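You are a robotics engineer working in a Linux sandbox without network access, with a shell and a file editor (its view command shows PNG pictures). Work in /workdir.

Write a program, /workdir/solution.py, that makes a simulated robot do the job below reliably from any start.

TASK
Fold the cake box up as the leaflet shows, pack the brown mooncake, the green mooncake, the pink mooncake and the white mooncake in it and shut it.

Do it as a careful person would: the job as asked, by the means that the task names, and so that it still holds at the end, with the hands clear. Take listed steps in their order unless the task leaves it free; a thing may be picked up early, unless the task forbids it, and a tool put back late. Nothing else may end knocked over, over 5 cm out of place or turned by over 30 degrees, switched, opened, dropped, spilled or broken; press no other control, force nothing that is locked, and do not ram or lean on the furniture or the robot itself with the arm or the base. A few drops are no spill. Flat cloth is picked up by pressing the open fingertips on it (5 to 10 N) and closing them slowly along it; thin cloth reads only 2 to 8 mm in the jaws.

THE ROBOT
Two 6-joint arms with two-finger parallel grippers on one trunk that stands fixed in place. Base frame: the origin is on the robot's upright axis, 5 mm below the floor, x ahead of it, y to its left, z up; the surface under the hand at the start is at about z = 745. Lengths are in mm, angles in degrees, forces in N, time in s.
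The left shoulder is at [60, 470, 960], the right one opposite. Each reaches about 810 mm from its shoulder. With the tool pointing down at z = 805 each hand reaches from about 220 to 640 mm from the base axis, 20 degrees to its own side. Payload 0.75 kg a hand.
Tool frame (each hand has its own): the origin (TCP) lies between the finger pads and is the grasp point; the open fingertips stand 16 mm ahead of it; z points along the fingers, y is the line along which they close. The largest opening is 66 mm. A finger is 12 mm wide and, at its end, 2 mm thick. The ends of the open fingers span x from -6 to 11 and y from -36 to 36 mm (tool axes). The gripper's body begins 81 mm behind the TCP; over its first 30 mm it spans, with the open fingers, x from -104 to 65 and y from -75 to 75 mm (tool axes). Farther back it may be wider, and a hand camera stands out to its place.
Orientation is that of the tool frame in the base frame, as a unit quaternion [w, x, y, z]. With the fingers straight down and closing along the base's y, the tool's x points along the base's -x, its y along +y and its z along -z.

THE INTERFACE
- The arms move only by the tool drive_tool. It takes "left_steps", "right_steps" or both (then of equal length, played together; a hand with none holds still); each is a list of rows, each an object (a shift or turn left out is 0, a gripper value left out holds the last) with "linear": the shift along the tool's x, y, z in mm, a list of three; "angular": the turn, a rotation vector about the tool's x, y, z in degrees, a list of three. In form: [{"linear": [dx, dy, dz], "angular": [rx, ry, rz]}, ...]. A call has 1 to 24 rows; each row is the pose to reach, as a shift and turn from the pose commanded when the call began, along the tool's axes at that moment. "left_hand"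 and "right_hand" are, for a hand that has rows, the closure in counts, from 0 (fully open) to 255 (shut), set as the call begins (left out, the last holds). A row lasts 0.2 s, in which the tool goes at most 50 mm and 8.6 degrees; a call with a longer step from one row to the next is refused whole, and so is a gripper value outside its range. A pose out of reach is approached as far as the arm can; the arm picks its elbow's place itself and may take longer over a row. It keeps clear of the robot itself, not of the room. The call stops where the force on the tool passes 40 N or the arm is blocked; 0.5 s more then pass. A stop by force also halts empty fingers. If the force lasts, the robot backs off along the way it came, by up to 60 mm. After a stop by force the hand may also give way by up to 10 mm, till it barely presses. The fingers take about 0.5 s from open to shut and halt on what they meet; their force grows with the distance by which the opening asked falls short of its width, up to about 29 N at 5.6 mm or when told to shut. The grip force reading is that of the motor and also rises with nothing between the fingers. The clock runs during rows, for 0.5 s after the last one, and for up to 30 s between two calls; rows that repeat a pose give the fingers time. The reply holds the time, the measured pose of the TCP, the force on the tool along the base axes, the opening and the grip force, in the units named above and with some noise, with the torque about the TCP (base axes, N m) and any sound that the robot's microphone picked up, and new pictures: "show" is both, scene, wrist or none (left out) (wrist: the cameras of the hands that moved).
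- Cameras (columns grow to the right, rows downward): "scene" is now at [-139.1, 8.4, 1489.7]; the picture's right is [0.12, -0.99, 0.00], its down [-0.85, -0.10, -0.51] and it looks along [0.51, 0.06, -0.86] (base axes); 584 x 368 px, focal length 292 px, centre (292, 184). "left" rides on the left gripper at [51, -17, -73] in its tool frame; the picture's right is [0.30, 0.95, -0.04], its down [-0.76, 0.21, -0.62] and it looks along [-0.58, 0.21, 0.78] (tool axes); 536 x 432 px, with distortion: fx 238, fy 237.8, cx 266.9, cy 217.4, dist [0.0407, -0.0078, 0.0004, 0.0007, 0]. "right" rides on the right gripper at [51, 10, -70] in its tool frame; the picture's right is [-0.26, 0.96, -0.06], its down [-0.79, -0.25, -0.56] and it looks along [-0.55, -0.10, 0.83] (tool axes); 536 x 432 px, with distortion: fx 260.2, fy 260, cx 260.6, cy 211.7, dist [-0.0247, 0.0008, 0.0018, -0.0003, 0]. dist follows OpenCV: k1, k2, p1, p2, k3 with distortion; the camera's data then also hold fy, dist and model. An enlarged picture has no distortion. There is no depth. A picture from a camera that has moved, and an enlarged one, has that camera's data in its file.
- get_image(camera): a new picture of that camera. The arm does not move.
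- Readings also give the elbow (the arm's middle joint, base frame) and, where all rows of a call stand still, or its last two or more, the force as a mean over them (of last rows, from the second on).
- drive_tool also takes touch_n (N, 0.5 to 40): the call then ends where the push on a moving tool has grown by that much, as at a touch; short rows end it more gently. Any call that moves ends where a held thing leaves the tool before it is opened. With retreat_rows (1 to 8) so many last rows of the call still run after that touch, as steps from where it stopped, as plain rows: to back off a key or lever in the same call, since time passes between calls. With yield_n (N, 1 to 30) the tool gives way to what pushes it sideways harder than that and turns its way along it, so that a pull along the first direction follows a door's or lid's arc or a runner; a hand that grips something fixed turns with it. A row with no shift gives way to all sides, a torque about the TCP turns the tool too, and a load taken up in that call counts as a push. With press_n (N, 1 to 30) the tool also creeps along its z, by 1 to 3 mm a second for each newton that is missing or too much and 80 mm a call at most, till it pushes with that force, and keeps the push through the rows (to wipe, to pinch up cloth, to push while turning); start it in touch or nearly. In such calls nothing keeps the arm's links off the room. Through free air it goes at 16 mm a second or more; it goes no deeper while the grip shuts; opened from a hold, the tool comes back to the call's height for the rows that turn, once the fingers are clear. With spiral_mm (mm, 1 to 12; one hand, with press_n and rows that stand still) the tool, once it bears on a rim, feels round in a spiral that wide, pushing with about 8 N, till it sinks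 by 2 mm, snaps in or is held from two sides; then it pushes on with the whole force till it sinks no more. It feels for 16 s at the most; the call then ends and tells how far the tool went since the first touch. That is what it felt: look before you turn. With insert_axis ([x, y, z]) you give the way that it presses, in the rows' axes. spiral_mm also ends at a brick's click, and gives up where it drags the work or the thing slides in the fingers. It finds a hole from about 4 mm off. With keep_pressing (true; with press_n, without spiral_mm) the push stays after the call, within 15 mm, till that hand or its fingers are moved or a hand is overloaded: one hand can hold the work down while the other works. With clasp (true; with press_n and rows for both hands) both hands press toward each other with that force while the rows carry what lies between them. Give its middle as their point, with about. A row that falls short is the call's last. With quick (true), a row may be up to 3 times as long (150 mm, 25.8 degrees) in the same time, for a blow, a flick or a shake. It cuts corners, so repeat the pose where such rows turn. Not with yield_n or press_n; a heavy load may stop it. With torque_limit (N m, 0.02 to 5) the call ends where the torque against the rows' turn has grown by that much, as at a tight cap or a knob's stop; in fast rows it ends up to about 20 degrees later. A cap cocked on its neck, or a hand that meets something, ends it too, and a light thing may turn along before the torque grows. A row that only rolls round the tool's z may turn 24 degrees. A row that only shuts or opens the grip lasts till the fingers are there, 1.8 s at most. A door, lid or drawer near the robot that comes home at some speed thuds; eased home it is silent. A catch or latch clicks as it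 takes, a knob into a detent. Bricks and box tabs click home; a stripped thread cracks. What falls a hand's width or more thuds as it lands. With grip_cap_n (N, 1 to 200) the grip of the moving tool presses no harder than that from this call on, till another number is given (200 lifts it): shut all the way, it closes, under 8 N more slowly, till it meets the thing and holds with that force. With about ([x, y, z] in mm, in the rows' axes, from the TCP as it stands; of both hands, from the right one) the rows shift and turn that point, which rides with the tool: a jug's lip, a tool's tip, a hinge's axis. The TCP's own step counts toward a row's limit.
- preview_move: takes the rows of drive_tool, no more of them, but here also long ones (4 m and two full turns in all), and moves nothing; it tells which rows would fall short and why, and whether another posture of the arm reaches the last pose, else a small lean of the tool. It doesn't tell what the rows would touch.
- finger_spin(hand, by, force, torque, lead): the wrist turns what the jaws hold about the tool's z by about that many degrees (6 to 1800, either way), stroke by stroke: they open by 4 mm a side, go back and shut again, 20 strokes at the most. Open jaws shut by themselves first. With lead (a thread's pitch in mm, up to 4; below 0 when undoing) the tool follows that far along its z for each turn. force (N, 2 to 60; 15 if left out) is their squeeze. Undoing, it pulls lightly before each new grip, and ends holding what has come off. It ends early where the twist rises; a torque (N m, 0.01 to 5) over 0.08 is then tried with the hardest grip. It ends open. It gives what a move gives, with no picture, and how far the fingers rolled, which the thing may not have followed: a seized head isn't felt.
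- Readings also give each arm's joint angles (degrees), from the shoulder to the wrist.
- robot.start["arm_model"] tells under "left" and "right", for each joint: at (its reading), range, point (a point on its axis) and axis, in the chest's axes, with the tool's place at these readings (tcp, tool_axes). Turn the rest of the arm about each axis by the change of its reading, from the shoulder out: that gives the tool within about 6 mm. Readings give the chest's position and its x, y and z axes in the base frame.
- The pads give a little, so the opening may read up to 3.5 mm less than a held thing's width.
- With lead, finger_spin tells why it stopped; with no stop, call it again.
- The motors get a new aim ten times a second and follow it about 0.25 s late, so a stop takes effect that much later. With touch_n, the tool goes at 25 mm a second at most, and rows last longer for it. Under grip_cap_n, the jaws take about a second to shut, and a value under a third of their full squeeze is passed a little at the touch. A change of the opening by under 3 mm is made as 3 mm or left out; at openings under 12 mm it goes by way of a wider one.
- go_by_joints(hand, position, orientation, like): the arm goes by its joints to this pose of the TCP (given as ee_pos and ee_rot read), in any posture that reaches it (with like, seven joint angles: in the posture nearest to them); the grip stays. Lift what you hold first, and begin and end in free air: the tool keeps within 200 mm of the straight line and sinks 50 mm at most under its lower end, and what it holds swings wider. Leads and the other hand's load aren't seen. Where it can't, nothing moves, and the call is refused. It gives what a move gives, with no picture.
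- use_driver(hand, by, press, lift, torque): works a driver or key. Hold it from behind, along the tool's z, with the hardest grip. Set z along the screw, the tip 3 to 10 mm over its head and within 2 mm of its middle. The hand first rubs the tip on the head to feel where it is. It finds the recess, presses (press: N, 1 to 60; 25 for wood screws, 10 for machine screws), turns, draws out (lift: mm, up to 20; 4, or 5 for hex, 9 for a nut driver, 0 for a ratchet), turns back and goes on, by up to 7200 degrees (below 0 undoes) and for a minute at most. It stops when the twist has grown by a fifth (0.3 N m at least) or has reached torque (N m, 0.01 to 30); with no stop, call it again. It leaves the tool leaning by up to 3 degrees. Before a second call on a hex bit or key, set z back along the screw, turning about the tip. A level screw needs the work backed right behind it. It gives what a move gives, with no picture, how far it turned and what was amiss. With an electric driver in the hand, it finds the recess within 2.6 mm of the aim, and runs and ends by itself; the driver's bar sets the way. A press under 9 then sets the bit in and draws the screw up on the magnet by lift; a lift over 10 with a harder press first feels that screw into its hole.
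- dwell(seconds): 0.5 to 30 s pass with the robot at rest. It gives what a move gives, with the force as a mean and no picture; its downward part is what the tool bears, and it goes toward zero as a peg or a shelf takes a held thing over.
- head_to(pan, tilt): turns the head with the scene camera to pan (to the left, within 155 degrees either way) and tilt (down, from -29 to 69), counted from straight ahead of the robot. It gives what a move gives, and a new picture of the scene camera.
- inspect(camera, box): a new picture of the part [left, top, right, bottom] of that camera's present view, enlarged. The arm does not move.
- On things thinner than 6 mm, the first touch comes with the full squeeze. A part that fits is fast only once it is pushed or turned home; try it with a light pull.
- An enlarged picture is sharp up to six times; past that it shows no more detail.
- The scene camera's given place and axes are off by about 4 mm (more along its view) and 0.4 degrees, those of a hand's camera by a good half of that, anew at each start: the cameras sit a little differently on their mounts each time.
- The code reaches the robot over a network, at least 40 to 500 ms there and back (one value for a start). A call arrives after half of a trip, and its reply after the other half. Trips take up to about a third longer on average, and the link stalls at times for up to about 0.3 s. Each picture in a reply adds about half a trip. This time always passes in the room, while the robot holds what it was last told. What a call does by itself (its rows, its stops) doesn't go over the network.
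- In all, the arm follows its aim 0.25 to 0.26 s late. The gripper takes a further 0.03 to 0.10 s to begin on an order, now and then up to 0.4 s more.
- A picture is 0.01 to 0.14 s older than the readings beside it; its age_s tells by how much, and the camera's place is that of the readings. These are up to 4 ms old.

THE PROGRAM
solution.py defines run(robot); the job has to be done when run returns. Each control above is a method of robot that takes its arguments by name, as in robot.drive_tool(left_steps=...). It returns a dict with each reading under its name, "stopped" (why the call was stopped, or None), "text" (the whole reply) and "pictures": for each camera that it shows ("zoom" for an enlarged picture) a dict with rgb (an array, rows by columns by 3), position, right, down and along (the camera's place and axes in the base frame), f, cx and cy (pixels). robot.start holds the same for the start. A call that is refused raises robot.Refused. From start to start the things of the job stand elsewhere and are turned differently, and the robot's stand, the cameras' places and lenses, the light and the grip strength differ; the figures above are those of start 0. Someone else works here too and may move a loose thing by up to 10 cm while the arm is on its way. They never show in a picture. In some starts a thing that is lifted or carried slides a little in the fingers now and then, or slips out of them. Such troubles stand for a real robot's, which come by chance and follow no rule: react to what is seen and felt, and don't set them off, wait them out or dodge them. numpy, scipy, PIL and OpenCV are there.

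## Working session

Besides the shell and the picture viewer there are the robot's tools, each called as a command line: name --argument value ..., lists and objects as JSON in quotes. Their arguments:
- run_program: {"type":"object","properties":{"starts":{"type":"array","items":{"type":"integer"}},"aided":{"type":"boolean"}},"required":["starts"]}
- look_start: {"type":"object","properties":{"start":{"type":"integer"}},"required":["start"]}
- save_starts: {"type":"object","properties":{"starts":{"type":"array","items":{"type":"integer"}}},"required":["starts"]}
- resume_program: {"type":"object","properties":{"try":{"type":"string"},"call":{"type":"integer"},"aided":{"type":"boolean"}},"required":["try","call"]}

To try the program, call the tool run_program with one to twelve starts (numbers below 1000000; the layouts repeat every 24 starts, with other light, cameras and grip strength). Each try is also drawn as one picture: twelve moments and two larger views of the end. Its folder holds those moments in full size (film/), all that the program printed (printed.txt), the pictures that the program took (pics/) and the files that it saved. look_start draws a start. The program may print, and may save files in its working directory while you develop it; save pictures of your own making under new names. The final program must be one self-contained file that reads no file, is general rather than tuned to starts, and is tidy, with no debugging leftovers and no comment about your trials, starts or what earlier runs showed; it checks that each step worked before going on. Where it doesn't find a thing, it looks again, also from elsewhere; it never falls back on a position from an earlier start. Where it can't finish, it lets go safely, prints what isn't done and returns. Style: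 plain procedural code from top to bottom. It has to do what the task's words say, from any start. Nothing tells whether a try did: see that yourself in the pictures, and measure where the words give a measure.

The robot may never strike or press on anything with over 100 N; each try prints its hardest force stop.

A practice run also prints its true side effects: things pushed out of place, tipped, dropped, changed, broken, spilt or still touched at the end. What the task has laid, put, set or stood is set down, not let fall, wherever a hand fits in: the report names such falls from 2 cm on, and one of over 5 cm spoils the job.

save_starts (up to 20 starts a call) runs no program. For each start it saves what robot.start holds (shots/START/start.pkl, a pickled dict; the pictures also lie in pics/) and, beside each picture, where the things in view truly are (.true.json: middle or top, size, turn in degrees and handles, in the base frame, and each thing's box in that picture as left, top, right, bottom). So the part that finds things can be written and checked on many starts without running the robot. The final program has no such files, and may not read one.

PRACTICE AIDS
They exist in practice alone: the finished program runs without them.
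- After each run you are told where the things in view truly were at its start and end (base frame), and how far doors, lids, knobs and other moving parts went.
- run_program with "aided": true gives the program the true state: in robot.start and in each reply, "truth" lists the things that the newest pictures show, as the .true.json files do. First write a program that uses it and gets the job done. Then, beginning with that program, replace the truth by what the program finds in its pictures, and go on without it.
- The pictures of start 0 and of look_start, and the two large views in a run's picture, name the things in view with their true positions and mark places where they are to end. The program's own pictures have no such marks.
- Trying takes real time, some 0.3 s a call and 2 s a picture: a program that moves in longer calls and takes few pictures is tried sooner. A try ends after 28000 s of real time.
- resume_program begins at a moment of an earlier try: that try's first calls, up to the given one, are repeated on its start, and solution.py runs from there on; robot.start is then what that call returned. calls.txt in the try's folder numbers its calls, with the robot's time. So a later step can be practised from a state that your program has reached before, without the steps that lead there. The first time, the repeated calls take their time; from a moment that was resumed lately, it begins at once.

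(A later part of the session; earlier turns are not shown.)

```bash
cd /workdir && cat src/f_fold.py
```

```text
# ---------------------------------------------------------------- placing the box

def pin_pose(hand, x, y, tilt, roll=0):
    """The shut fingertips resting on a flat part of the card."""
    R = tool(facing(hand, (x, y, 0)), tilt, roll)
    return pose(R, [x, y, np.abs(R[2, :2]) @ (6, 2) - 1])


def pin(hand, T, press=14):
    """Holds the card down with the fingertips."""
    rise(hand)
    swing(hand, shift(90 * Z) @ T, gap=0)
    move(hand, shift(6 * Z) @ T, mm=20)
    move(hand, T, mm=2, press=2)
    move(hand, T, press=press)


def plan_stations():
    """Chooses where the box is to lie: with its far side within the left hand's reach, and midway between the arms."""
    x = max(385, *(table_edge(450, y, -X)[0] + 105 for y in (0, 300)))
    y = max(-20, table_edge(x, 150, -Y)[1] + 180)
    z = S["box"][2, 3]
    S["stations"] = {"left": level(max(x, 400), 170 + 1.8 * max(x - 400, 0), z, 0),
                     "middle": level(x, y, z, 0), "near": level(x - 45, y, z, 0)}


def slide_box(holds, D):
    """Slides the box under the fingertips by a motion in its own frame."""
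    for hand, T in holds.items():
        pin(hand, T, 4)
    ways = {hand: [pose(T[:3, :3], at(between(np.eye(4), D, u), T[:3, 3])) for u in np.linspace(0, 1, 6)[1:]]
            for hand, T in holds.items()}
    forces = {hand: 2 * unit((ways[hand][-1] - T)[:3, 3]) - 5 * Z for hand, T in holds.items()}
    move_both(ways, None, forces, mm=10)
    move_both({hand: [here(hand)] for hand in holds})
    note_box(S["box"] @ D)
    for hand in holds:
        rise(hand)


def drag_box(D):
    """Takes the box by its finished front wall and slides it by a motion in its own frame."""
    T = wall_grip(2, 30, 0, 11)
    swing("right", shift(60 * Z) @ T, gap=24)
    move("right", T, mm=15)
    move("right", gap=0, grip_cap_n=15, rest=3)
    move("right", *(between(np.eye(4), D, u) @ T for u in (.25, .5, .75, 1)), mm=8, deg=3)
    move("right", gap=24, rest=2)
    note_box(S["box"] @ D)
    rise("right")


def two_holds(D):
    """Where both hands can press on flat card all through a motion of the box, or None."""
    spots = [(0, -10)] if S["angles"]["inner wall"] else [(0, -160), (-60, -160), (60, -160)]
    for (x, y), tilt in product(spots, (0, 15, 28)):
        T = pin_pose("right", x, y, tilt)
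        ends = T, pose(T[:3, :3], at(D, T[:3, 3]))
        if all(reachable("right", U) and inside(S["table"], at(S["box"], U[:3, 3])) > 10 for U in ends):
            return {"left": pin_pose("left", 0, 225, 0), "right": T}
    return None


def move_box(station, within=(10, 4)):
    """Brings the box to a station: by its front wall, else under both hands, else trailing behind the left one."""
    for _ in range(6):
        D = inv(S["box"]) @ S["stations"][station]
        D[2, 3] = 0
        pull = at(D, 55 * Y) - 55 * Y
        if np.all(apart(np.eye(4), D) < within):
            return
        if S["angles"]["front wall"] > 85:
            attempt(["right"], drag_box, D)
        elif two_holds(D):
            attempt(HANDS, slide_box, two_holds(D), D)
        elif np.linalg.norm(pull) > 10 or station == "middle":
            hold = pin_pose("left", *(55 * Y + (35, 60, 0) * unit(pull))[:2], 15)
            attempt(HANDS, slide_box, {"left": hold}, shift(pull))
        else:
            return
        park(*HANDS)
        look()
    raise RuntimeError("the box doesn't slide to its place")


def keep_at(station):
    """Brings the box back if it has slid away from its station."""
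    if np.any(apart(S["box"], S["stations"][station]) > (28, 14)):
        clear_lane(station)
        move_box(station)


def lay_out():
    """Finds the work, calibrates arms and cameras on the flat blank, and brings that within reach of both hands."""
    find_blank()
    if not any(calibrate(45) for _ in range(3)):
        raise RuntimeError("the hands' cameras don't make out the blank")
    survey()
    plan_stations()
    clear_lane("left", "middle")
    move_box("left")
    calibrate(15)


# ---------------------------------------------------------------- folding

def straddling(hand, name):
    """Poses with one fingertip on the card inside a crease and the other beyond it, the hand rolled about the crease."""
    crease, out = PANELS[name]["crease"] * (1, 1, 0), PANELS[name]["out"]
    R = astride(hand, crease, out)

    def place(roll, inset, gap, z=-1):
        M = rot(np.cross(out, Z), roll)
        return pose(M @ R, crease - inset * out + (z + 1.7 * sin(max(roll, 0))) * Z + M @ out * gap / 2)
    return place


def firmness(hand, name):
    """The share of a press that is needed at this crease; near the shoulder, the joints' friction does the rest."""
    return np.clip(span(hand, at(S["box"], PANELS[name]["crease"])) / 520, .75, 1)


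def land(hand, place, roll, inset, gap, margin, press):
    rise(hand)
    swing(hand, place(roll, inset - margin, gap, 80), gap=gap, grip_cap_n=200)
    move(hand, place(roll, inset - margin, gap, 20), place(roll, inset, gap, 5), mm=20)
    move(hand, place(roll, inset, gap), mm=2, press=1)
    move(hand, place(roll, inset, gap), press=press)


def lift_panel(hand, name, width):
    """Catches a lying panel's edge with the outer finger and rolls the hand, so that the crease gives."""
    place, flat, wide = straddling(hand, name), S["angles"][name] < 10, min(66, width + 10)
    firm = firmness(hand, name)
    land(hand, place, -2.2 * flat, 6, wide, 0 if flat else 2, (16 if flat else 12) * firm)
    for _ in range(5):
        gap = opening(hand)
        while gap > 0 and opening(hand) < gap + 3:
            gap = max(gap - 9, 0)
            move(hand, place(-2.2 * flat, 6, gap + 4), gap=gap, press=(16 if flat else 12) * firm, grip_cap_n=10)
        gap = opening(hand)
        tops = [a for a in range(26, 43 if gap > 12 else 36) if readings_for(hand, place(a, 6, gap))[1] < 67.5]
        top = max(tops, default=25)
        way = [place(a, 6, gap) for a in (-1, 0, 1.5, *np.linspace(3.5, top, 7))]
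        move(hand, *way, gap=gap - 14, press=(16 if flat else 14) * firm, deg=3.3, rest=7)
        given, gap, flat = opening(hand) < max(gap - 11, 12), opening(hand), False
        move(hand, place(top, 6, gap + 8), gap=gap + 5, press=2)
        move(hand, place(top, 6, min(wide, gap + 16)), gap=min(wide, gap + 12), press=2)
        gap = min(wide, gap + 20)
        move(hand, *(place(a, 6, gap) for a in np.linspace(top, 0, 7)[1:]), gap=gap, press=2, deg=8.3)
        if given:
            break
    move(hand, place(0, 6, gap, 4))
    move(hand, place(0, 6, gap, 90), gap=66, mm=20)


def overfold_panel(hand, name, width, top):
    """Closes the jaws on a raised panel till it is folded well past upright; it springs back part of the way."""
    place, inset = straddling(hand, name), min(50, 65 - width * cos(S["angles"][name]))
    firm = firmness(hand, name)
    land(hand, place, 0, inset, 66, 14, 12 * firm)
    for gap in np.r_[np.arange(57, inset + 8, -9), inset + 8]:
        move(hand, place(3, inset, gap), gap=gap, press=14 * firm)
    move(hand, *(place(a, inset, gap) for a in np.linspace(3, 35, 8)[1:]), press=15 * firm, deg=5)
    least = (1.5 + inset * sin(top) + 2.3 * cos(top)) / sin(top - 32) - 1.5
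    for gap in np.linspace(gap, least, int(gap - least) // 6 + 2)[1:]:
        move(hand, place(35, inset, gap + 1.5), gap=gap, press=16 * firm)
    move(hand, place(32, inset, opening(hand)), press=16 * firm, rest=10)
    for gap in np.linspace(opening(hand), inset + 12, 6):
        move(hand, place(32, inset, gap + 3), gap=gap, press=3)
    move(hand, *(place(a, inset, gap, 3) for a in (24, 16, 8, 0)), place(0, inset, gap, 90), deg=8.3)


def fold_up(name, width, least, most, station):
    """Folds a panel with the left hand till it stays at least so far up."""
    top = 148
    for _ in range(10):
        keep_at(station)
        if S["angles"][name] < 48:
            attempt(["left"], lift_panel, "left", name, width)
            angles, ears = (0, 76), (-4, 4)
        elif attempt(["left"], overfold_panel, "left", name, width, top):
            angles, ears, top = (74, most), (-32, 4), min(top + 4, 164)
        else:
            angles, ears = (44, most), (-32, 4)
        park("left")
        look({name: angles} | {ear: ears for ear in PANELS if PANELS[ear]["parent"] == name})
        if S["angles"][name] > least:
            return
    raise RuntimeError(f"the {name} doesn't stay up")


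def fold_sides():
    for name in ("left side", "right side"):
        fold_up(name, 51.5, 81, 92, "left")


def turn_ear(hand, name, top):
    """Grips an ear from above and swings it in, well past square."""
    corner = PANELS[name]["crease"] * (1, 1, 0)
    sx, sy = np.sign(corner[:2])
    corner = corner + 40 * sx * cos(S["angles"][PANELS[name]["parent"]]) * X
    R = astride(hand, corner, rot(Z, 70 * sx * sy) @ X)

    def place(angle, up=0):
        p = corner + rot(Z, angle * sx * sy) @ Y * 38 * sy + (33 + up + 2 * sin(angle)) * Z
        return leaned(hand, pose(rot(Z, np.clip(angle - 70, -78, 80) * sx * sy) @ R, p))
    start = S["angles"][name]
    rise(hand)
    swing(hand, place(start, 50), gap=24)
    move(hand, place(start), mm=15)
    move(hand, gap=0, grip_cap_n=12, rest=2)
    move(hand, *map(place, np.linspace(start, top, 24)), deg=8, rest=15)
    move(hand, *map(place, np.linspace(top, 95, 9)), gap=12, deg=8)
    move(hand, place(95, 60), gap=24, mm=15)


def fold_ears():
    clear_lane("middle")
    move_box("middle")
    for hand, other, end, hold in (("right", "left", " front ear", (20, 180, 10)),
                                   ("left", "right", " back ear", (20, -165, 5))):
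        pin(other, pin_pose(other, *hold))
        for name in ("left" + end, "right" + end):
            for top in (148, 158, 165, 165):
                attempt([hand], turn_ear, hand, name, top)
                park(hand)
                look({name: (-24, 112), PANELS[name]["parent"]: (76, 92)})
                if S["angles"][name] > 78:
                    break
            else:
                raise RuntimeError(f"the {name} doesn't stay in")
        park(other)


def wall_grip(out, z, roll, gap):
    """The right hand astride the front wall, its outer fingertip so far outside and above the crease."""
    crease, M = PANELS["front wall"]["crease"] + 22 * X, rot(X, roll)
    return pose(M @ astride("right", crease, Y), crease - out * Y + z * Z + M @ Y * gap / 2)


def roll_front():
    """Raises the front wall with the right hand's outer finger, and draws the inner wall over the ears with the other."""
    pin("left", pin_pose("left", -15, 25, 15, -130))
    swing("right", wall_grip(105, 70, 50, 66), gap=66, grip_cap_n=200)
    move("right", wall_grip(100, 8, 50, 66), mm=20)
    move("right", wall_grip(75, 1.5, 50, 66), wall_grip(52, 1, 50, 66), mm=5)
    arc = [wall_grip(r * cos(a) + 1.5 * sin(a), r * sin(a), roll, 66)
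           for a, r, roll in ((10, 49, 50), (25, 47, 50), (45, 46, 50), (60, 44, 52), (75, 41, 54), (90, 37, 55))]
    move_both({"right": arc}, None, {"right": 4 * Y + Z}, mm=6, rest=2)
    move_both({"right": [wall_grip(1.5, 30, 55, 66)]}, None, {"right": Y}, mm=4)
    for out, z, roll, gap in ((2, 32, 52, 52), (3, 32, 45, 48), (5, 30, 30, 46), (6, 27, 15, 42),
                              (6, 24, 8, 35), (5, 22, 5, 28), (3, 20, 2, 19), (2, 20, 0, 11)):
        move("right", wall_grip(out, z, roll, gap), gap=gap, press=3 * (gap < 50), mm=5, deg=4)
    rise("left")
    if here("right")[2, 3] > 30 or opening("right") > 16:
        raise RuntimeError("the inner wall didn't come down")


def press_tabs():
    """Presses on the roll with the left hand while the right one squeezes it square, till the tabs click."""
    R = rot(-X, 5) @ rot(Y, -25) @ tool(-90, 0)
    swing("left", pose(here("left")[:3, :3], [-60, 120, 120]))
    swing("left", pose(R, [-80, 220, 120]))
    S["angles"].update({"left side": 88, "right side": 88, "left front ear": 90, "right front ear": 90,
                        "front wall": 91, "wall top": 55, "inner wall": 120})
    look()
    swing("left", pose(R, [-85, -72, 91]))
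    for y, press in ((-72, 22), (-73.5, 25), (-71, 28)):
        rise("left", 75)
        move("left", pose(R, [-65, y, 63]), mm=15)
        T = pose(R, [-65, y + .7 * (y - here("left")[1, 3]), 53])
        move("left", shift(8 * Z) @ T, T, mm=3, press=3)
        move("right", wall_grip(2, 22, 0, 11), gap=11, mm=4)
        move("right", gap=0, grip_cap_n=7, rest=3)
        move("left", T, press=14)
        if here("left")[2, 3] > 46:
            move("left", T, press=press, rest=3)
            move("right", shift(-6 * Z) @ here("right"), mm=2, press=12, rest=5)
            move("right", here("right"))
        move("right", gap=18, rest=5)
        move("right", wall_grip(5, 24, 0, 18), mm=6)
        if S["clicks"]:
            break
        move("right", wall_grip(2, 22, 0, 11), gap=11, mm=4)
    rise("left", 68, mm=15)
    move("left", pose(R, [-80, -30, 78]), pose(R, [-80, 80, 113]))


def leave_roll():
    """Takes the right hand off a roll that has not caught, while the left keeps the box from coming along."""
    park("left")
    pin("left", pin_pose("left", 20, 110, 10))
    for gap in (20, 35, 50, 66):
        move("right", gap=max(gap, opening("right")), grip_cap_n=200, rest=1)
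    rise("right", 110, mm=10)


def fold_front():
    """Raises the front wall and rolls its top over till both tabs click."""
    clear_lane("middle")
    S["clicks"] = 0
    for _ in range(7):
        keep_at("middle")
        if S["angles"]["wall top"] + S["angles"]["inner wall"] < 45:
            attempt(["right"], lift_panel, "right", "wall top", 56)
            park("right")
            look({"wall top": (0, 32), "inner wall": (0, 64)})
            continue
        if attempt(["left"], roll_front):
            attempt(["left"], press_tabs)
        if S["clicks"]:
            S["angles"].update({"left side": 89.4, "right side": 89.4, "front wall": 89.5, "wall top": 84, "inner wall": 95})
            move("right", gap=30, rest=1)
            park(*HANDS)
            look()
            return
        attempt(HANDS, leave_roll)
        park("right", "left")
        look({"front wall": (0, 92), "wall top": (16, 60), "inner wall": (36, 120), "left side": (76, 92),
              "right side": (76, 92)})
    raise RuntimeError("the tabs didn't click")


def fold_lid_edges():
    clear_lane("middle")
    for name in ("left wing", "right wing"):
        fold_up(name, 43.2, 86, 100, "middle")
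    fold_up("lid flap", 42, 45, 100, "middle")
    move_box("middle")


# ---------------------------------------------------------------- the lid

def brace():
    """Sets the right hand's fingers over the front wall, to keep the box from sliding or tipping."""
    T = pose(rot(X, 55) @ astride("right", [30, -78, 50], Y), [30, -78, 52])
    swing("right", shift([0, -25, 48]) @ T, gap=11, grip_cap_n=200)
    move("right", shift(-15 * Y) @ T, shift(-Y) @ T, mm=10)
    move("right", shift(5 * Y) @ T, mm=2)
    move("right", shift(5 * Y - 5 * Z) @ T, mm=2, press=8)


def unbrace():
    T = here("right")
    move("right", shift([0, -5, 8]) @ T, shift([0, -60, 40]) @ T, mm=10)


def on_lid(name, back, lid, flap=0):
    """The frame at the crease of the lid or its flap, with y along the panel, at these fold angles."""
    return folded(name, {"back wall": back, "lid": lid, "lid flap": flap}) @ shift(PANELS[name]["crease"])


def lift_lid():
    """Lifts the lid by its flap, far enough that it stays off the table."""
    R = rot(X, -88) @ astride("left", [0, 270, 20], Y)

    def place(angle, up=0):
        return on_lid("lid flap", .62 * angle, .38 * angle, S["angles"]["lid flap"]) @ pose(R, [0, 22 + up, 0])
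    swing("left", place(0, 50), gap=20)
    move("left", place(0), mm=15)
    move("left", gap=0, grip_cap_n=15, rest=2)
    move("left", *map(place, np.linspace(0, 57, 11)[1:]), rest=10)
    move("left", *map(place, np.linspace(57, 20, 8)[1:]))
    move("left", gap=24, grip_cap_n=200, rest=2)
    move("left", place(20, 50))


def behind_lid(back, lid, along, off):
    return pose(tool(-75, 50), at(on_lid("lid", back, lid), [-20, along, -1.5 - off]))


def push_lid():
    """Pushes the lid from behind, ever nearer to its crease, till the back wall is upright."""
    steps = [(0, 0, 185, 22), (0, 0, 125, 14), (38, 15, 110, 10), (48, 20, 75, 5), (58, 22, 45, 4), (72, 20, 25, 3),
             (89, 12, 20, 3)]
    way = [behind_lid(max(back, S["angles"]["back wall"]), max(lid, S["angles"]["lid"]), along, off)
           for back, lid, along, off in steps]
    swing("left", pose(way[0][:3, :3], [-20, 330, 190]), gap=0)
    move("left", *way[:2], mm=15)
    move_both({"left": way[2:], "right": [inv(S["box"]) @ S["aim"]["right"]]}, None,
              {"left": -3 * Y, "right": 3 * Y - 8 * Z}, mm=8)


def bend_back_wall():
    brace()
    if S["angles"]["back wall"] + S["angles"]["lid"] < 9:
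        lift_lid()
        look({"back wall": (0, 32), "lid": (-8, 24)})
    if S["angles"]["back wall"] + S["angles"]["lid"] > 7:
        push_lid()
        wait(2)
        move("left", behind_lid(68, 8, 50, 4), behind_lid(42, 0, 100, 10), behind_lid(42, 0, 175, 30), mm=8)
    unbrace()


def raise_back_wall():
    for _ in range(3):
        attempt(HANDS, bend_back_wall)
        park(*HANDS)
        look({"back wall": (0, 92), "lid": (-8, 40)})
        if S["angles"]["back wall"] > 28:
            return
    raise RuntimeError("the back wall doesn't stay up")


def tuck_lid():
    """Brings the lid over, bends its flap in between the right hand's fingers and presses it home."""
    brace()
    push_lid()
    move("left", behind_lid(89, 30, 38, 0), behind_lid(89, 45, 55, 0), behind_lid(89, 60, 70, 1), mm=6, press=2)
    unbrace()
    look({"back wall": (86, 92), "lid": (44, 68), "lid flap": (44, 84)})
    if S["angles"]["lid"] < 50:
        raise RuntimeError("the lid doesn't come down")
    R = astride("right", [20, -70, 50], Y)

    def place(back, lid, flap, roll=None):
        """One fingertip on the lid and the other on its flap, and the opening for that."""
        a, b = at(on_lid("lid", back, lid), [20, 122, -2]), at(on_lid("lid flap", back, lid, flap), [20, 23, -1.5])
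        gap, M = np.linalg.norm(a - b), rot(X, bearing(*(a - b)[1:]) if roll is None else roll)
        return pose(M @ R, a - M @ Y * gap / 2), gap
    back, lid, flap = (S["angles"][name] for name in ("back wall", "lid", "lid flap"))
    T, gap = place(back, lid, flap)
    swing("right", shift([0, -60, 30]) @ T, gap=gap)
    move("right", shift(30 * Z) @ T, place(back, lid + 2, flap + 5)[0], mm=8)
    stop = pose(tool(-75, 45), [20, 83, 40])
    way = [here("left")[:3, 3] + (0, 25, 10), (10, 100, 80), (20, 95, 40)]
    move("left", *(pose(stop[:3, :3], p) for p in way), mm=20)
    move("left", stop, mm=4)
    for back, lid, flap in ((89, 63, 75), (88, 64, 90), (88, 66, 106), (88, 70, 108), (88, 74, 108), (88, 78, 106)):
        T, gap = place(back, lid, flap)
        force = (flap - 55) / 40 * Y
        move_both({"left": [stop], "right": [T]}, {"right": gap}, {"left": -force, "right": force - Z / 2}, mm=4, deg=4)
    move("right", *(place(back, lid, flap, roll)[0] for roll in (30, 15, 0)), press=.5, deg=5)
    T = place(90, 90, flap, -5)[0]
    move("right", T, mm=5, press=1)
    move("right", T, press=10, rest=15)
    rise("right")
    move("left", shift([-20, 47, 60]) @ stop)


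def shut_lid():
    for _ in range(4):
        if S["angles"]["lid"] < 40:
            move_box("middle", (25, 10))
        attempt(HANDS, tuck_lid)
        park(*HANDS)
        wait(3)
        look({"back wall": (20, 92), "lid": (0, 100), "lid flap": (40, 96)})
        if S["angles"]["back wall"] + S["angles"]["lid"] > 177:
            return
    raise RuntimeError("the lid doesn't stay shut")
```

```bash
cd /workdir && cat src/e_cakes.py src/g_run.py; cat dev/harness.py; cat tools/b.py
```

```text
# ---------------------------------------------------------------- handling the cakes

# Points on the open fingers, the camera and the gripper's body, from the fingertips.
HAND = np.vstack([np.linspace((7 * u, 35 * v, 0), (24 * u, 57 * v, -56), 7) for u in (-1, 0, 1) for v in (-1, 1)]
                 + [plane(range(*xs, 12), range(*ys, 12), z).reshape(-1, 3) for xs, ys, z in
                    (((33, 70), (-30, 31), -76), ((-24, 25), (-72, 73), -95), ((-104, -30), (-24, 25), -105))])
GRIP_HEIGHT = 12
SLOTS = np.array([(33, 36, 0), (-33, 36, 0), (33, -24, 0), (-33, -24, 0)])


def cake_at(name):
    """The point on the table under a cake, in the box frame."""
    return np.r_[at(inv(S["box"]), S["cakes"][name])[:2], -CARD]


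def obstacles(name):
    """The box's raised edges and the other cakes, as posts in the box frame: x, y, top and radius."""
    return np.reshape([(*p, 4) for p in box_points(S["angles"]) if p[2] > 12]
                      + [(*cake_at(other)[:2], 50 if other in S["tipped"] else 26, 26)
                         for other in S["cakes"] if other != name], (-1, 4))


def room(posts, T):
    """How far the open hand keeps from these posts and from the table at a pose."""
    points = at(T, HAND)
    gaps = np.maximum(cdist(points[:, :2], posts[:, :2]) - posts[:, 3], points[:, 2:] - posts[:, 2] - 2)
    return min(gaps.min(initial=15), points[:, 2].min() + 8)


def possible(hand, posts, grips, margin=2):
    return [T for T in grips if reachable(hand, T) and room(posts, T) > margin]


def table_grip(hand, posts, p, tilt, margin=2):
    """The roomiest reachable pose for holding an upright cake at a point, or None."""
    grips = [pose(tool(facing(hand, p) + turn, tilt), p + GRIP_HEIGHT * Z) for turn in range(-110, 111, 10)]
    return min(possible(hand, posts, grips, margin), default=None,
               key=lambda T: abs(readings_for(hand, T)[5]) / 30 - room(posts, T))


def centred(hand, T):
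    """Hovers over a cake till the hand's camera sees it lie still below; returns the grip, or None if it has gone."""
    for _ in range(4):
        move(hand, shift(50 * Z) @ T, rest=1, show="wrist")
        p = at(S["box"], T[:3, 3])
        C = camera(hand, read_joints(hand), S["errors"])
        found = find_flowers(S["reply"]["pictures"][hand], C, p - 42, p + 42)
        if not found:
            break
        off = (at(inv(S["box"]), found[0][1]) - T[:3, 3]) * (1, 1, 0)
        T = shift(off) @ T
        if np.linalg.norm(off) < 4:
            return T
    return None


def low_way(hand, name, pick, put):
    """The poses from above one grip to above another, just high enough for cake and hand to clear what they pass."""
    posts, count, way = obstacles(name), int(apart(pick, put)[0]) // 25 + 6, []
    for p, q in zip(np.linspace(pick[:3, 3], put[:3, 3], count),
                    np.linspace(readings_for(hand, pick), readings_for(hand, put), count)):
        below = posts[np.hypot(*(posts[:, :2] - p[:2]).T) < 80, 2].max(initial=10 * (name in S["tipped"]))
        T = pose((inv(S["box"]) @ true_pose(hand, q, S["errors"][hand]))[:3, :3], p + (below + 18) * Z)
        while room(posts, T) < 12:
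            T = shift(10 * Z) @ T
        way.append(T)
    return way


def carry(hand, name, pick, put):
    """Takes a cake gently and sets it down elsewhere; it counts as loose till it has been set down."""
    S["loose"].add(name)
    rise(hand)
    swing(hand, shift(90 * Z) @ pick, gap=66)
    pick = pick if name in S["tipped"] else centred(hand, pick)
    if pick is None:
        return
    move(hand, shift(35 * Z) @ pick, pick, mm=10, rest=2)
    move(hand, gap=0, grip_cap_n=4, rest=3)
    if 38 < opening(hand) < 58:
        way = low_way(hand, name, pick, put)
        move(hand, way[0], mm=15, loaded=True)
        if opening(hand) > 38:
            move(hand, *way[1:], loaded=True)
            move(hand, shift(8 * Z) @ put, shift(4 * Z) @ put, put, mm=15, loaded=True)
        if opening(hand) > 38:
            S["loose"].discard(name)
            S["cakes"][name] = at(S["box"], put[:3, 3] + 11 * Z)
    move(hand, gap=max(opening(hand), 45) + 9, rest=1)
    move(hand, here(hand) @ shift(-40 * Z), mm=15)


def rating(lane, weight):
    """Rates how badly a cake lies at a point: out of the right hand's reach, too far off for packing, or in the lane."""
    def trouble(p, margin=0):
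        far = span("right", p) + margin
        return 4 * (far > 705) + 1 * (far > 675) + weight * (max(inside(part, p) for part in lane) > -35 - margin)
    return trouble


def footprint(poses, angles):
    points = box_points(angles)
    return hull(np.vstack([at(T, points) for T in poses]))


def spots_for(name, trouble):
    """Costs and points, in the box frame, of the free spots that are better for a cake than its own."""
    own, box = S["cakes"][name], footprint([S["box"]], S["angles"])
    worst = max(trouble(own) + (name in S["tipped"]), 1)
    free, spots = S["bare"].copy(), []
    for p in [*S["cakes"].values(), *at(S["box"], box_points(S["angles"]))]:
        cv2.circle(free, np.int32((p[:2] - (TABLE_X[0], TABLE_Y[0])) / 2), 35, 1, -1)
    for p in plane(TABLE_X, TABLE_Y, S["box"][2, 3] - CARD)[::5, ::5][cv2.erode(free, disc(16))[::5, ::5] > 0]:
        if inside(S["table"], p) > 34 and inside(box, p) < -48 and trouble(p, 13) < worst:
            gap = min([np.hypot(*(p - q)[:2]) for q in S["cakes"].values() if q is not own] + [78])
            cost = 1000 * trouble(p, 13) + max(span("right", p), 450) + np.linalg.norm(p - own) / 5 - 3 * gap
            spots += [(cost, at(inv(S["box"]), p))] * int(gap > 64)
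    return sorted(spots, key=lambda spot: spot[0])


def level_moves(hand, name, spots):
    """Costs and grips for moving an upright cake to where the right hand can take it again."""
    posts = obstacles(name)
    for tilt in (20, 28, 36, 46):
        pick = table_grip(hand, posts, cake_at(name), tilt)
        for cost, p in [] if pick is None else spots:
            ahead = pose(tool(facing(hand, p), tilt), p + GRIP_HEIGHT * Z)
            put = table_grip(hand, posts, p, tilt, 5) if reachable(hand, ahead) else None
            again = 25 if span("right", at(S["box"], p)) < 663 else 36
            if put is not None and table_grip("right", posts, p, again, 5) is not None:
                yield cost + tilt + 300 * (hand == "left"), pick, put
                break


def righting_moves(hand, name, spots):
    """Costs and grips for turning a tumbled cake's top upward as far as the wrist allows."""
    normal, middle = S["tipped"][name] @ S["box"][:3, :3], at(inv(S["box"]), S["cakes"][name])
    posts, picks = obstacles(name), []
    for azimuth, tilt, sign in product(range(0, 360, 10), (1, 15, 30, 45, 55), (1, -1)):
        z = tool(azimuth, tilt)[:, 2]
        y = sign * unit(np.cross(z, normal))
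        if abs(y[2]) < .2:
            picks.append(pose(np.stack([np.cross(y, z), y, z], 1), middle + 4 * z + 3 * abs(normal[2]) * Z))
    picks = possible(hand, posts, picks)
    for cost, p in spots[:120:20]:
        puts = possible(hand, posts, [pose(tool(*angles), p + 10 * Z)
                                      for angles in product(range(0, 360, 10), (15, 30, 42, 50), (0, 180))])
        for pick, put in product(picks, puts):
            up = put[2, :3] @ (normal @ pick[:3, :3])
            if up > normal[2] + .6:
                yield cost - 1000 * up, pick, shift(15 * np.sqrt(abs(1 - up * up)) * Z) @ put


def set_aside(names, trouble):
    """Moves one of these cakes to a better spot; tells whether there was one to try."""
    plans = []
    for name in names:
        spots, moves = spots_for(name, trouble), righting_moves if name in S["tipped"] else level_moves
        for hand in HANDS:
            near = [spot for spot in spots if span(hand, at(S["box"], spot[1])) < 692]
            plans += [(cost, hand, name, pick, put) for cost, pick, put in moves(hand, name, near)]
    if plans:
        _, hand, name, pick, put = min(plans, key=lambda plan: plan[0])
        attempt([hand], carry, hand, name, pick, put)
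    return bool(plans)


def clear_lane(*stations):
    """Moves the cakes out of the box's and the hands' way to these stations, within the right hand's reach if it can."""
    survey()
    way = [S["box"]] + [S["stations"][name] for name in stations]
    folds = S["angles"], S["angles"] | {"left side": 85, "right side": 85}
    lane = [footprint([between(A, B, u) for u in (0, .5, 1)], angles) for A, B, angles in zip(way, way[1:], folds)]
    if S["angles"]["front wall"] < 85:
        lane.append(hull(at(S["stations"]["middle"], plane((-10, 55), (-335, -150), 0).reshape(-1, 3))))
    for trouble in (rating(lane, 2), rating(lane, 8)):
        for _ in range(16):
            if not set_aside([name for name, p in S["cakes"].items() if trouble(p) > 1], trouble):
                break
            survey()
    if any(inside(lane[0], p) > -25 for p in S["cakes"].values()):
        raise RuntimeError("a mooncake stays in the box's way")


def slots_taken(name):
    return np.linalg.norm(SLOTS - cake_at(name), axis=1) < 52


def packing_grips(name, slot):
    """The right hand's poses for taking this cake and for setting it in a slot, or None."""
    for tilt in () if name in S["tipped"] else (20, 25):
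        pick = table_grip("right", obstacles(name), cake_at(name), tilt)
        put = pose(tool(90, tilt), slot + GRIP_HEIGHT * Z)
        if pick is not None and reachable("right", put):
            return pick, put
    return None


def packed(name):
    """Whether the cake is upright in the box and leaves room for the others; one that fell in is set down anew."""
    if name not in S["cakes"] or name in S["tipped"] or name in S["loose"] and packing_grips(name, SLOTS[0]):
        return False
    return np.all(np.abs(cake_at(name)[:2]) < (68, 56)) and slots_taken(name).sum() < 2


def advance(name):
    """Packs a cake, or else moves it to where it can be taken for packing; tells whether there was a way to try."""
    crowd = sum((slots_taken(other) for other in S["cakes"] if other != name), np.zeros(len(SLOTS)))
    if crowd.min():
        name = max(S["cakes"], key=lambda other: slots_taken(other).sum())
        crowd -= slots_taken(name)
    grips = packing_grips(name, SLOTS[crowd.argmin()])
    if grips:
        attempt(["right"], carry, "right", name, *grips)
    return bool(grips) or set_aside([name], rating([footprint([S["box"]], S["angles"])], 2))


def pack_cakes():
    """Packs the cakes in their order; for one that lies too close behind the box, it draws the box back."""
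    for station in ("middle", "near"):
        move_box(station, (25, 10))
        for _ in range(20):
            survey()
            names = [name for name in CAKES if not packed(name)]
            if not names:
                return
            if not any(advance(name) for name in names if name in S["cakes"]):
                break
    raise RuntimeError(f"the {names[0]} mooncake " + ("doesn't get in" if names[0] in S["cakes"] else "isn't found"))


# ---------------------------------------------------------------- the job

STEPS = [
    ("laying out the blank", lay_out),
    ("folding up the sides", fold_sides),
    ("turning in the ears", fold_ears),
    ("rolling the front wall", fold_front),
    ("folding up the lid's wings and flap", fold_lid_edges),
    ("raising the back wall", raise_back_wall),
    ("packing the mooncakes", pack_cakes),
    ("shutting the lid", shut_lid),
]


def begin(robot):
    S.update(robot=robot, reply=robot.start, command={}, aim={}, push={}, adrift=set(), clicks=0, views=[], places=[],
             errors={"left": np.zeros(18), "right": np.zeros(18), "scene": np.zeros(6)},
             box=level(0, 0, 745, 0), angles={name: 0 for name in PANELS if name != "floor"},
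             table=np.zeros((0, 2)), cakes={}, tipped={}, loose=set())
    S["mount"] = {hand: inv(read_pose(hand)) @ stated_pose(robot.start["pictures"][hand]) for hand in HANDS}
    for hand in HANDS:
        jump(hand, aside(hand))


def run(robot):
    done = 0
    try:
        begin(robot)
        for _, step in STEPS:
            step()
            done += 1
        print("The box is folded, packed and shut.")
    except (RuntimeError, robot.Refused) as trouble:
        print(f"Stopped: {trouble}. Not done: {', '.join(name for name, _ in STEPS[done:])}.")
        for hand in HANDS:
            with suppress(RuntimeError, robot.Refused):
                let_go(hand)
                park(hand)


# ================================================================ development harness
import pickle, sys, time, traceback
np.set_printoptions(suppress=True, precision=1, linewidth=200)
SHORT = {'left side': 'LS', 'right side': 'RS', 'left front ear': 'LF', 'right front ear': 'RF', 'left back ear': 'LB', 'right back ear': 'RB', 'front wall': 'FW', 'wall top': 'WT',
         'inner wall': 'IW', 'back wall': 'BW', 'lid': 'LID', 'left wing': 'LW', 'right wing': 'RW', 'lid flap': 'FL'}
H = {'n': 0, 'truth': {}, 'states': {}, 't0': time.time(), 'looks': []}
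CFG = dict(spy=(), first=0, last=99, state=None)


def say(*a):
    with open('report.txt', 'a') as f:
        print(*a, file=f)


def fmt(v, n=0):
    return ','.join(f'{x:.{n}f}' for x in v)


def felt(h):
    q = read_joints(h)
    e = q - joints_for(h, H['cmd'][h])
    e = e - np.clip(e, *slack(h, q))
    J = np.stack([np.radians(give(h, q, f)) * STIFFNESS for f in np.eye(3)], 1)
    w = np.array([.15, 2.5, 1.5, .3, .15, 1])
    return np.linalg.lstsq(J / w[:, None], np.radians(e) * STIFFNESS / w, rcond=None)[0] @ S['box'][:3, :3]


def stack():
    f, out = sys._getframe(1), []
    while f:
        out.append((f.f_code.co_name, f.f_lineno))
        f = f.f_back
    return out


def where():
    skip = {'where', 'move', 'move_both', 'h_move_both', 'h_look', 'swing', 'drive', 'call', 'look', 'zoom', 'rise', 'jump', 'wait', 'stack'}
    return next(f'{n}:{l}' for n, l in stack() if n not in skip)


class Proxy:
    def __init__(self, robot):
        self.robot, self.start, self.Refused = robot, robot.start, robot.Refused

    def __getattr__(self, name):
        def call(**kw):
            try:
                r = getattr(self.robot, name)(**kw)
            except self.Refused as e:
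                say(H['n'], '!! REFUSED', where(), name, e)
                raise
            H['n'] += 1
            for t in r.get('truth') or []:
                H['truth'][t['name'].replace('cake box ', '').replace('lid wing', 'wing')] = dict(t, n=H['n'])
            odd = [l for l in r['text'].split('\n') if 'heard' in l or 'out of reach' in l]
            if r.get('stopped') or odd:
                say(H['n'], '!!', where(), (r.get('stopped') or '')[:110], *[o[:150] for o in odd])
            return r
        return call


def true_angles():
    T = H['truth']
    return ' '.join(f"{v}{T[k]['now']:.0f}" for k, v in SHORT.items() if k in T and T[k]['n'] >= H['n'] - 2 and abs(T[k]['now']) > .5)


def true_box():
    b = H['truth'].get('cake box')
    if not b or b['n'] != H['n']:
        return ''
    return f"box {fmt(at(inv(S['box']), b['centre']))} y{b['yaw'] - heading(S['box']):.0f} t{b['tilt']}"


_move_both, _look, _survey, _attempt, _calibrate, _plan = move_both, look, survey, attempt, calibrate, plan_stations


def h_move_both(ways, gaps=None, *a, **k):
    _move_both(ways, gaps, *a, **k)
    H['cmd'] = S['command']
    low = [h for h in HANDS if (h in ways or h in (gaps or {})) and (here(h)[2, 3] < 75 or any(n in CFG['spy'] for n, _ in stack()))]
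    if not low:
        return
    s = f"{H['n']} . {where()}"
    for h in low:
        p = here(h)[:3, 3]
        s += f" | {h[0]} {fmt(p, 1)} e {fmt(p - (inv(S['box']) @ S['aim'][h])[:3, 3], 1)} g{opening(h):.0f}/{S['reply'][h + '_grip_force']:.0f} F {fmt(felt(h))}"
        if np.linalg.norm(S['reply'][h + '_force']) > 22:
            s += f" R {fmt(S['reply'][h + '_force'])}"
    if any(n in CFG['spy'] for n, _ in stack()):
        zoom(at(S['box'], CFG.get('eye', 1.1 * np.r_[box_points(S['angles']), [[110, 0, 80], [-110, 0, 0]]])))
        s += ' | ' + true_angles() + ' ' + true_box()
    say(s)


def h_look(search=None):
    before = (S['box'], dict(S['angles']))
    try:
        p = _look(search)
    except RuntimeError:
        say(H['n'], '!! look failed', S['misfit'], true_angles(), true_box())
        raise
    T = H['truth']
    s = ' '.join(f"{v}{S['angles'][k]:.0f}" + (f"({T[k]['now']:.0f})" if k in T and T[k]['n'] >= H['n'] - 2 and abs(T[k]['now'] - S['angles'][k]) > 2.5 else '')
                 for k, v in SHORT.items() if S['angles'][k] or (k in T and abs(T[k]['now']) > 2.5))
    say(f"{H['n']} L {where()} t{S['reply']['t']:.0f} at {fmt(S['box'][:2, 3])},{heading(S['box']):.0f} m{S['misfit']:.2f} {s} | {true_box()}")
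    C = camera('scene', None, S['errors'])
    H['looks'].append(dict(n=H['n'], pic={k: v for k, v in p.items()}, C=C, hidden=np.packbits(hiding(p, C)), q={h: read_joints(h) for h in HANDS}, cakes=dict(S['cakes']), before=before, search=search, box=S['box'], angles=dict(S['angles']), truth=dict(T)))
    return p


def h_survey(*a):
    _survey(*a)
    T = H['truth']
    say(f"{H['n']} S", ' '.join(f"{k} {fmt(p[:2])}" + (f"({fmt(p[:2] - T[k + ' mooncake']['centre'][:2])})" + f"TILT{T[k + ' mooncake']['tilt']:.0f}" * (T[k + ' mooncake']['tilt'] > 3) if k + ' mooncake' in T else '') + ('n' + fmt(S['tipped'][k], 1) if k in S['tipped'] else '') + '*' * (k in S['loose']) for k, p in S['cakes'].items()))


def h_attempt(hands, skill, *a):
    def wrapped(*a):
        try:
            return skill(*a)
        except RuntimeError as e:
            say(H['n'], '!! attempt failed', skill.__name__, str(e)[:80])
            raise
    return _attempt(hands, wrapped, *a)


def h_calibrate(reach):
    ok = _calibrate(reach)
    b = H['truth'].get('cake box')
    say(H['n'], 'C', ok, [sum(v[0] == n for v in S['views']) for n in ('left', 'right', 'scene')], *(fmt(S['errors'][h][:6], 1) for h in HANDS), f"z {S['box'][2, 3]:.1f}", b and b['centre'][2] + 1.5)
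    return ok


def h_plan():
    _plan()
    say(H['n'], 'P', *(f'{k} {fmt(T[:2, 3])}' for k, T in S['stations'].items()))


_ff = find_flowers


def find_flowers(picture, C, xs, ys):
    r = _ff(picture, C, xs, ys)
    if not r and ys[0] - xs[0] < 100 or any(s < .33 for s, _ in r):
        say(H['n'], 'K', round(ys[0] - xs[0]), *(f'{s:.2f}@{fmt(p[:2])}' for s, p in r))
    return r


move_both, look, survey, attempt, calibrate, plan_stations = h_move_both, h_look, h_survey, h_attempt, h_calibrate, h_plan


def checkpoint(k):
    keep = {a: b for a, b in S.items() if a not in ('robot', 'reply', 'scene', 'bare')}
    keep['scene'] = {a: b for a, b in S['scene'].items() if a != 'rgb'}
    H['states'][H['n']] = pickle.dumps((k, H['n'], keep))
    pickle.dump(H['states'], open('states.pkl', 'wb'))
    say(f"{H['n']} == step {k} t{S['reply']['t']:.0f} real {time.time() - H['t0']:.0f}")


def run(robot):
    proxy, first = Proxy(robot), 0
    try:
        if CFG['state']:
            first, H['n'], keep = pickle.loads(CFG['state'])
            S.update(keep, robot=proxy)
            S.setdefault('tipped', {}); S.setdefault('loose', set())
            S['scene']['rgb'] = np.zeros((368, 584, 3), np.uint8)
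            wait(.5)
        else:
            begin(proxy)
        for k, (name, step) in enumerate(STEPS):
            if first <= k <= CFG['last']:
                globals()[step.__name__]()
                checkpoint(k + 1)
        print('done')
    except Exception as e:
        print('FAILED', H['n'], repr(e)[:150])
        say(H['n'], '!! FAILED', traceback.format_exc() if not isinstance(e, RuntimeError) else e)
    pickle.dump(H['looks'], open('looks.pkl', 'wb'))
"""b.py final | b.py [spy=a,b] [last=N] [from=RUN:START:CALL] [x=file]"""
import sys,glob,pickle
src=''.join(open(f).read() for f in sorted(glob.glob('/workdir/src/*.py')))
a=dict(x.split('=') for x in sys.argv[1:] if '=' in x)
if 'final' not in sys.argv:
    src+=open('/workdir/dev/harness.py').read()
    if 'spy' in a: src+=f"\nCFG['spy']={a['spy'].split(',')}\n"
    if 'last' in a: src+=f"\nCFG['last']={a['last']}\n"
    if 'eye' in a: src+=f"\nCFG['eye']={a['eye']}\n"
    if 'from' in a:
        r,s,c=a['from'].split(':')
        src+=f"\nCFG['state']={pickle.load(open(f'/workdir/runs/{int(r):03d}_start{s}/states.pkl','rb'))[int(c)]!r}\n"
    if 'x' in a: src+=open('/workdir/dev/'+a['x']+'.py').read()
compile(src,'solution.py','exec')
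open('/workdir/solution.py','w').write(src)
print(len(src.split('\n')),'lines')
```

```bash
cd /workdir && ls; ls runs 2>/dev/null | tail -5; cat tools/r.sh tools/lk.py /tmp/st.py; d=$(ls -d */069_start33); echo $d; ls $d $d/film; DROP='LF|RF' W=175 sh tools/r.sh 69 33 455 495
```

```text
dev
pics
runs
shots
solution.py
src
start0
tools
069_start48
069_start50
069_start69
069_start70
069_start80
# r.sh RUN START FROM TO [pattern]
cd /workdir; awk -v a=$3 -v b=$4 '$1>=a && $1<=b' runs/$(printf %03d $1)_start$2/report.txt | grep -E "${5:-.}" | sed -E "s/(${DROP:-LF|RF})-?[0-9]+(\([0-9-]+\))? //g; s/ [a-z_]+:([0-9]+)/ \1/" | cut -c1-${W:-175}
"""lk.py RUN_DIR:N ... : shows looks with mask and fitted outline"""
exec(open('/tmp/st.py').read())
ims=[]
for a in sys.argv[1:]:
    r,n=a.split(':')
    L=[l for l in pickle.load(open(f'/workdir/runs/{r}/looks.pkl','rb')) if l['n']==int(n)][0]
    p=L['pic'];h=np.unpackbits(L['hidden'])[:p['rgb'][...,0].size].reshape(p['rgb'].shape[:2])>0
    d=draw_box(p,inv(L['box'])@L['C'],L['angles'])[...,0]
    im=p['rgb'][...,::-1].copy(); im[h]=im[h]*.6+(80,0,0)
    im[cv2.Canny(np.uint8(d*255),50,100)>0]=(0,255,0)
    ims.append(np.hstack([cv2.resize(im,(584,368)),cv2.resize(np.uint8(np.dstack([redness(p)[0]*255]*3)),(584,368))]))
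cv2.imwrite('/tmp/a.png',np.vstack(ims))
import pickle,glob,sys
for f in sorted(glob.glob('/workdir/src/*.py')): exec(open(f).read())
np.set_printoptions(suppress=True,precision=1,linewidth=200)
def load(run,start,n=None):
    st=pickle.load(open(f'/workdir/runs/{run:03d}_start{start}/states.pkl','rb'))
    S.update(pickle.loads(st[n or max(st)])[2])
import json
def pic(run,start,n,name='zoom'):
    b=f'/workdir/runs/{run:03d}_start{start}/pics/{n:03d}_{name}'
    d=json.load(open(b+'.json')); d['rgb']=cv2.imread(b+'.png')[...,::-1].copy(); return d
runs/069_start33
runs/069_start33:
calls.txt
film
film.png
looks.pkl
pics
printed.txt
report.txt
solution.py
states.pkl

runs/069_start33/film:
00_0s.png
01_39s.png
02_76s.png
03_102s.png
04_155s.png
05_224s.png
06_324s.png
07_451s.png
08_621s.png
09_729s.png
10_853s.png
11_993s.png
455 . 1211 | l -14.4,27.2,5.3 e 0.6,2.2,-1.1 g0/0 F -0,0,0
456 . 1212 | l -14.3,27.4,2.4 e 0.7,2.4,2.0 g0/0 F -0,1,4
457 . 1213 | l -14.1,27.6,2.3 e 0.9,2.6,1.9 g0/0 F -1,2,16
459 . 1444 | r 22.4,-156.1,29.9 e 0.4,-0.7,-1.9 g66/0 F -2,-2,-0
460 . 1445 | r 33.4,-117.7,24.5 e 11.4,-10.3,-0.3 g66/0 F -3,-9,4
462 . 1449 | r 21.0,-59.4,54.7 e -1.0,-0.3,-0.8 g66/0 F -2,-4,-1
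463 . 1452 | r 23.1,-64.2,50.7 e 1.1,-1.6,-0.3 g52/0 F -0,-1,0
464 . 1452 | r 23.2,-66.5,41.9 e 1.2,-3.9,-5.6 g49/2 F 3,3,6
465 . 1452 | r 23.4,-61.9,42.0 e 1.4,-0.2,2.0 g46/2 F 0,-1,11
466 . 1452 | r 23.6,-57.6,43.4 e 1.6,4.7,12.5 g42/0 F -2,-2,14
467 . 1452 | r 23.7,-57.1,39.7 e 1.7,8.1,14.8 g35/1 F -0,-0,11
468 . 1452 | r 23.8,-59.9,35.7 e 1.8,7.7,13.9 g30/11 F -0,-0,10
469 . 1452 | r 23.7,-62.6,34.0 e 1.7,7.5,15.2 g24/24 F -0,-0,10
470 . 1452 | r 23.9,-64.9,33.6 e 1.9,8.2,15.1 g19/25 F 0,1,9
471 !! attempt failed roll_front the inner wall didn't come down
474 !! 390 stopped in row 2 (right hand): the held thing left the tool; the commanded pose is now the measured one
479 . 1211 | l 19.6,110.8,4.8 e -0.4,0.8,-1.2 g0/6 F 0,0,-0
480 . 1212 | l 19.6,111.4,2.5 e -0.4,1.4,2.5 g0/6 F -1,1,5
481 . 1213 | l 19.8,111.6,2.5 e -0.2,1.6,2.5 g0/7 F -1,1,17 R -4,5,22
482 . 1493 | r 19.6,-76.4,12.6 e -2.4,-3.3,-5.9 g20/1 F 0,0,-0
483 . 1493 | r 19.3,-76.0,11.4 e -2.7,-2.9,-7.1 g36/1 F 1,1,-1
484 . 1493 | r 19.3,-76.2,11.3 e -2.7,-3.1,-7.2 g50/1 F 1,1,-1
485 . 1493 | r 19.3,-76.8,11.2 e -2.7,-3.7,-7.3 g66/1 F 1,1,-1
489 !! 394 stopped in row 5 (left hand): the force on the tool passed its limit at 40 N (the readings are from after the 
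489 !! FAILED stopped in row 5 (left hand): the force on the tool passed its limit at 40 N (the readings are from after the stop); the commanded pose is now the measured one
```

```bash
cd /workdir && DROP='LF|RF' W=175 sh tools/r.sh 69 33 400 456; sed -n '470,490p' runs/069_start33/calls.txt | cut -c1-200; python3 tools/b.py spy=roll_front,leave_roll from=69:33:403 last=3
```

```text
401 L 1426 t828 at 389,-9,-1 m0.01 LS81 RS80 LB84 RB85 | box -8,0,0 y0 t0
403 == step 3 t835 real 1362
404 L 926 t835 at 387,-12,-2 m0.01 LS81 RS80 LB84 RB85 | box -8,-1,-1 y-0 t0
406 S pink 523,-206(8,0) brown 620,-129(8,0) green 564,-339(8,0) white 502,-287(7,1)
408 . 1324 | r 1.0,-154.9,4.0 e 1.0,-0.5,0.3 g66/0 F 0,0,1
409 . 1325 | r 0.3,-155.4,-0.7 e 0.3,-1.0,1.6 g66/0 F 0,-1,3
410 . 1326 | r 0.2,-155.2,-0.8 e 0.2,-0.8,1.5 g66/0 F -0,-1,16
411 . 1338 | r 0.2,-153.3,-0.7 e 0.2,-1.5,1.4 g60/9 F 1,-0,14
412 . 1343 | r 0.4,-143.5,19.9 e 0.4,0.3,-0.3 g55/8 F 0,0,13 R -6,-5,25
413 . 1345 | r 0.6,-144.4,21.7 e 0.6,0.5,0.5 g59/0 F 0,0,2
414 . 1346 | r 1.0,-145.8,23.5 e 1.0,0.2,1.3 g65/0 F 0,0,3
415 . 1348 | r 1.4,-154.7,0.8 e 1.4,-0.2,1.8 g66/0 F -1,-1,5
416 . 1338 | r 1.3,-150.7,0.6 e 1.3,1.0,1.6 g56/0 F -0,-0,13
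417 . 1338 | r 1.3,-150.5,0.8 e 1.3,-3.2,1.8 g56/9 F 0,-1,12 R -5,-8,20
418 . 1343 | r 1.6,-141.5,17.5 e 1.6,0.6,-1.3 g47/7 F 1,1,11 R -6,-8,21
419 . 1345 | r 1.8,-142.5,18.9 e 1.8,-0.5,0.3 g51/0 F 1,0,3
420 . 1346 | r 1.7,-144.5,21.3 e 1.7,0.5,0.1 g58/0 F 1,1,3
421 . 1348 | r 2.2,-155.1,0.9 e 2.2,-0.6,1.9 g66/0 F -2,-2,9
422 . 1338 | r 2.1,-151.9,0.3 e 2.1,-0.1,1.3 g56/0 F 0,-1,12
423 . 1338 | r 1.9,-148.9,0.4 e 1.9,-1.6,1.4 g50/0 F 0,-1,12
424 . 1338 | r 2.1,-146.0,0.5 e 2.1,-3.3,1.5 g44/6 F 1,-1,11
425 . 1343 | r 2.0,-135.0,10.7 e 2.0,2.7,-4.0 g29/0 F 2,1,6
426 . 1345 | r 2.0,-136.3,13.1 e 2.0,-1.0,0.6 g34/0 F 1,0,1
427 . 1346 | r 2.1,-138.0,15.2 e 2.1,0.2,0.0 g40/0 F 1,1,5
428 . 1348 | r 3.5,-148.6,1.0 e 3.5,-2.6,2.0 g51/6 F -2,-2,9
429 . 1351 | r 1.1,-145.6,4.3 e 1.1,0.4,0.3 g49/0 F 0,-0,1
433 L 1506 t889 at 390,-6,-2 m0.00 LS81 RS80 LB84 RB85 WT-5(-0) IW40(35) | box -8,-0,-1 y-0 t0
435 . 1324 | r 0.4,-155.2,3.7 e 0.4,-0.8,-0.0 g66/0 F -0,-0,0
436 . 1325 | r 0.3,-154.8,-0.8 e 0.3,-0.3,1.4 g66/0 F 0,-0,3
437 . 1326 | r 0.5,-154.7,-1.0 e 0.5,-0.2,1.2 g66/0 F 0,0,14
438 . 1338 | r 0.3,-150.6,-0.9 e 0.3,1.4,1.3 g57/0 F 0,0,15
439 . 1338 | r 0.1,-146.9,-0.7 e 0.1,0.5,1.3 g48/0 F -0,-0,16 R -1,-2,22
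440 . 1338 | r 0.4,-142.4,-0.2 e 0.4,0.6,1.6 g39/2 F -0,-1,17
441 . 1338 | r 0.2,-138.7,-0.1 e 0.2,-0.3,1.5 g32/2 F -0,-0,16
442 . 1338 | r 0.1,-133.9,-0.1 e 0.1,0.0,1.4 g21/3 F 0,0,14
443 . 1338 | r 0.3,-130.2,0.3 e 0.3,-0.8,1.6 g14/8 F -0,-1,17
444 . 1338 | r 0.3,-129.8,0.3 e 0.3,-4.9,1.5 g13/9 F -0,-2,16 R -6,-8,24
445 . 1343 | r 1.2,-127.2,3.3 e 1.2,-0.6,-1.2 g2/8 F 1,1,11 R -9,-15,25
446 . 1345 | r 2.2,-126.3,4.9 e 2.2,-0.9,1.4 g6/0 F 0,-1,3
447 . 1346 | r 2.8,-126.7,7.2 e 2.8,1.7,1.1 g14/0 F 2,2,6
448 . 1348 | r 3.0,-131.9,1.1 e 3.0,0.8,2.1 g22/0 F -1,-1,6
449 . 1351 | r 0.5,-131.9,4.5 e 0.5,0.8,0.5 g23/0 F 1,0,-1
453 L 1506 t923 at 393,5,-2 m0.01 LS81 RS80 LB84 RB85 WT16(9) IW49(56) | box -8,0,0 y-0 t0
455 . 1211 | l -14.4,27.2,5.3 e 0.6,2.2,-1.1 g0/0 F -0,0,0
456 . 1212 | l -14.3,27.4,2.4 e 0.7,2.4,2.0 g0/0 F -0,1,4
470 958.5 s drive_tool
471 960.5 s drive_tool
472 961.9 s drive_tool
473 963.4 s drive_tool
474 964.9 s drive_tool
475 968.6 s drive_tool
476 969.5 s go_by_joints
477 972.5 s drive_tool
478 976.3 s drive_tool
479 977.9 s drive_tool
480 979.1 s drive_tool
481 980.4 s drive_tool
482 981.6 s drive_tool
483 982.9 s drive_tool
484 984.1 s drive_tool
485 985.4 s drive_tool
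486 988.0 s drive_tool
487 988.9 s go_by_joints
488 991.0 s drive_tool
489 992.5 s drive_tool
1879 lines
```

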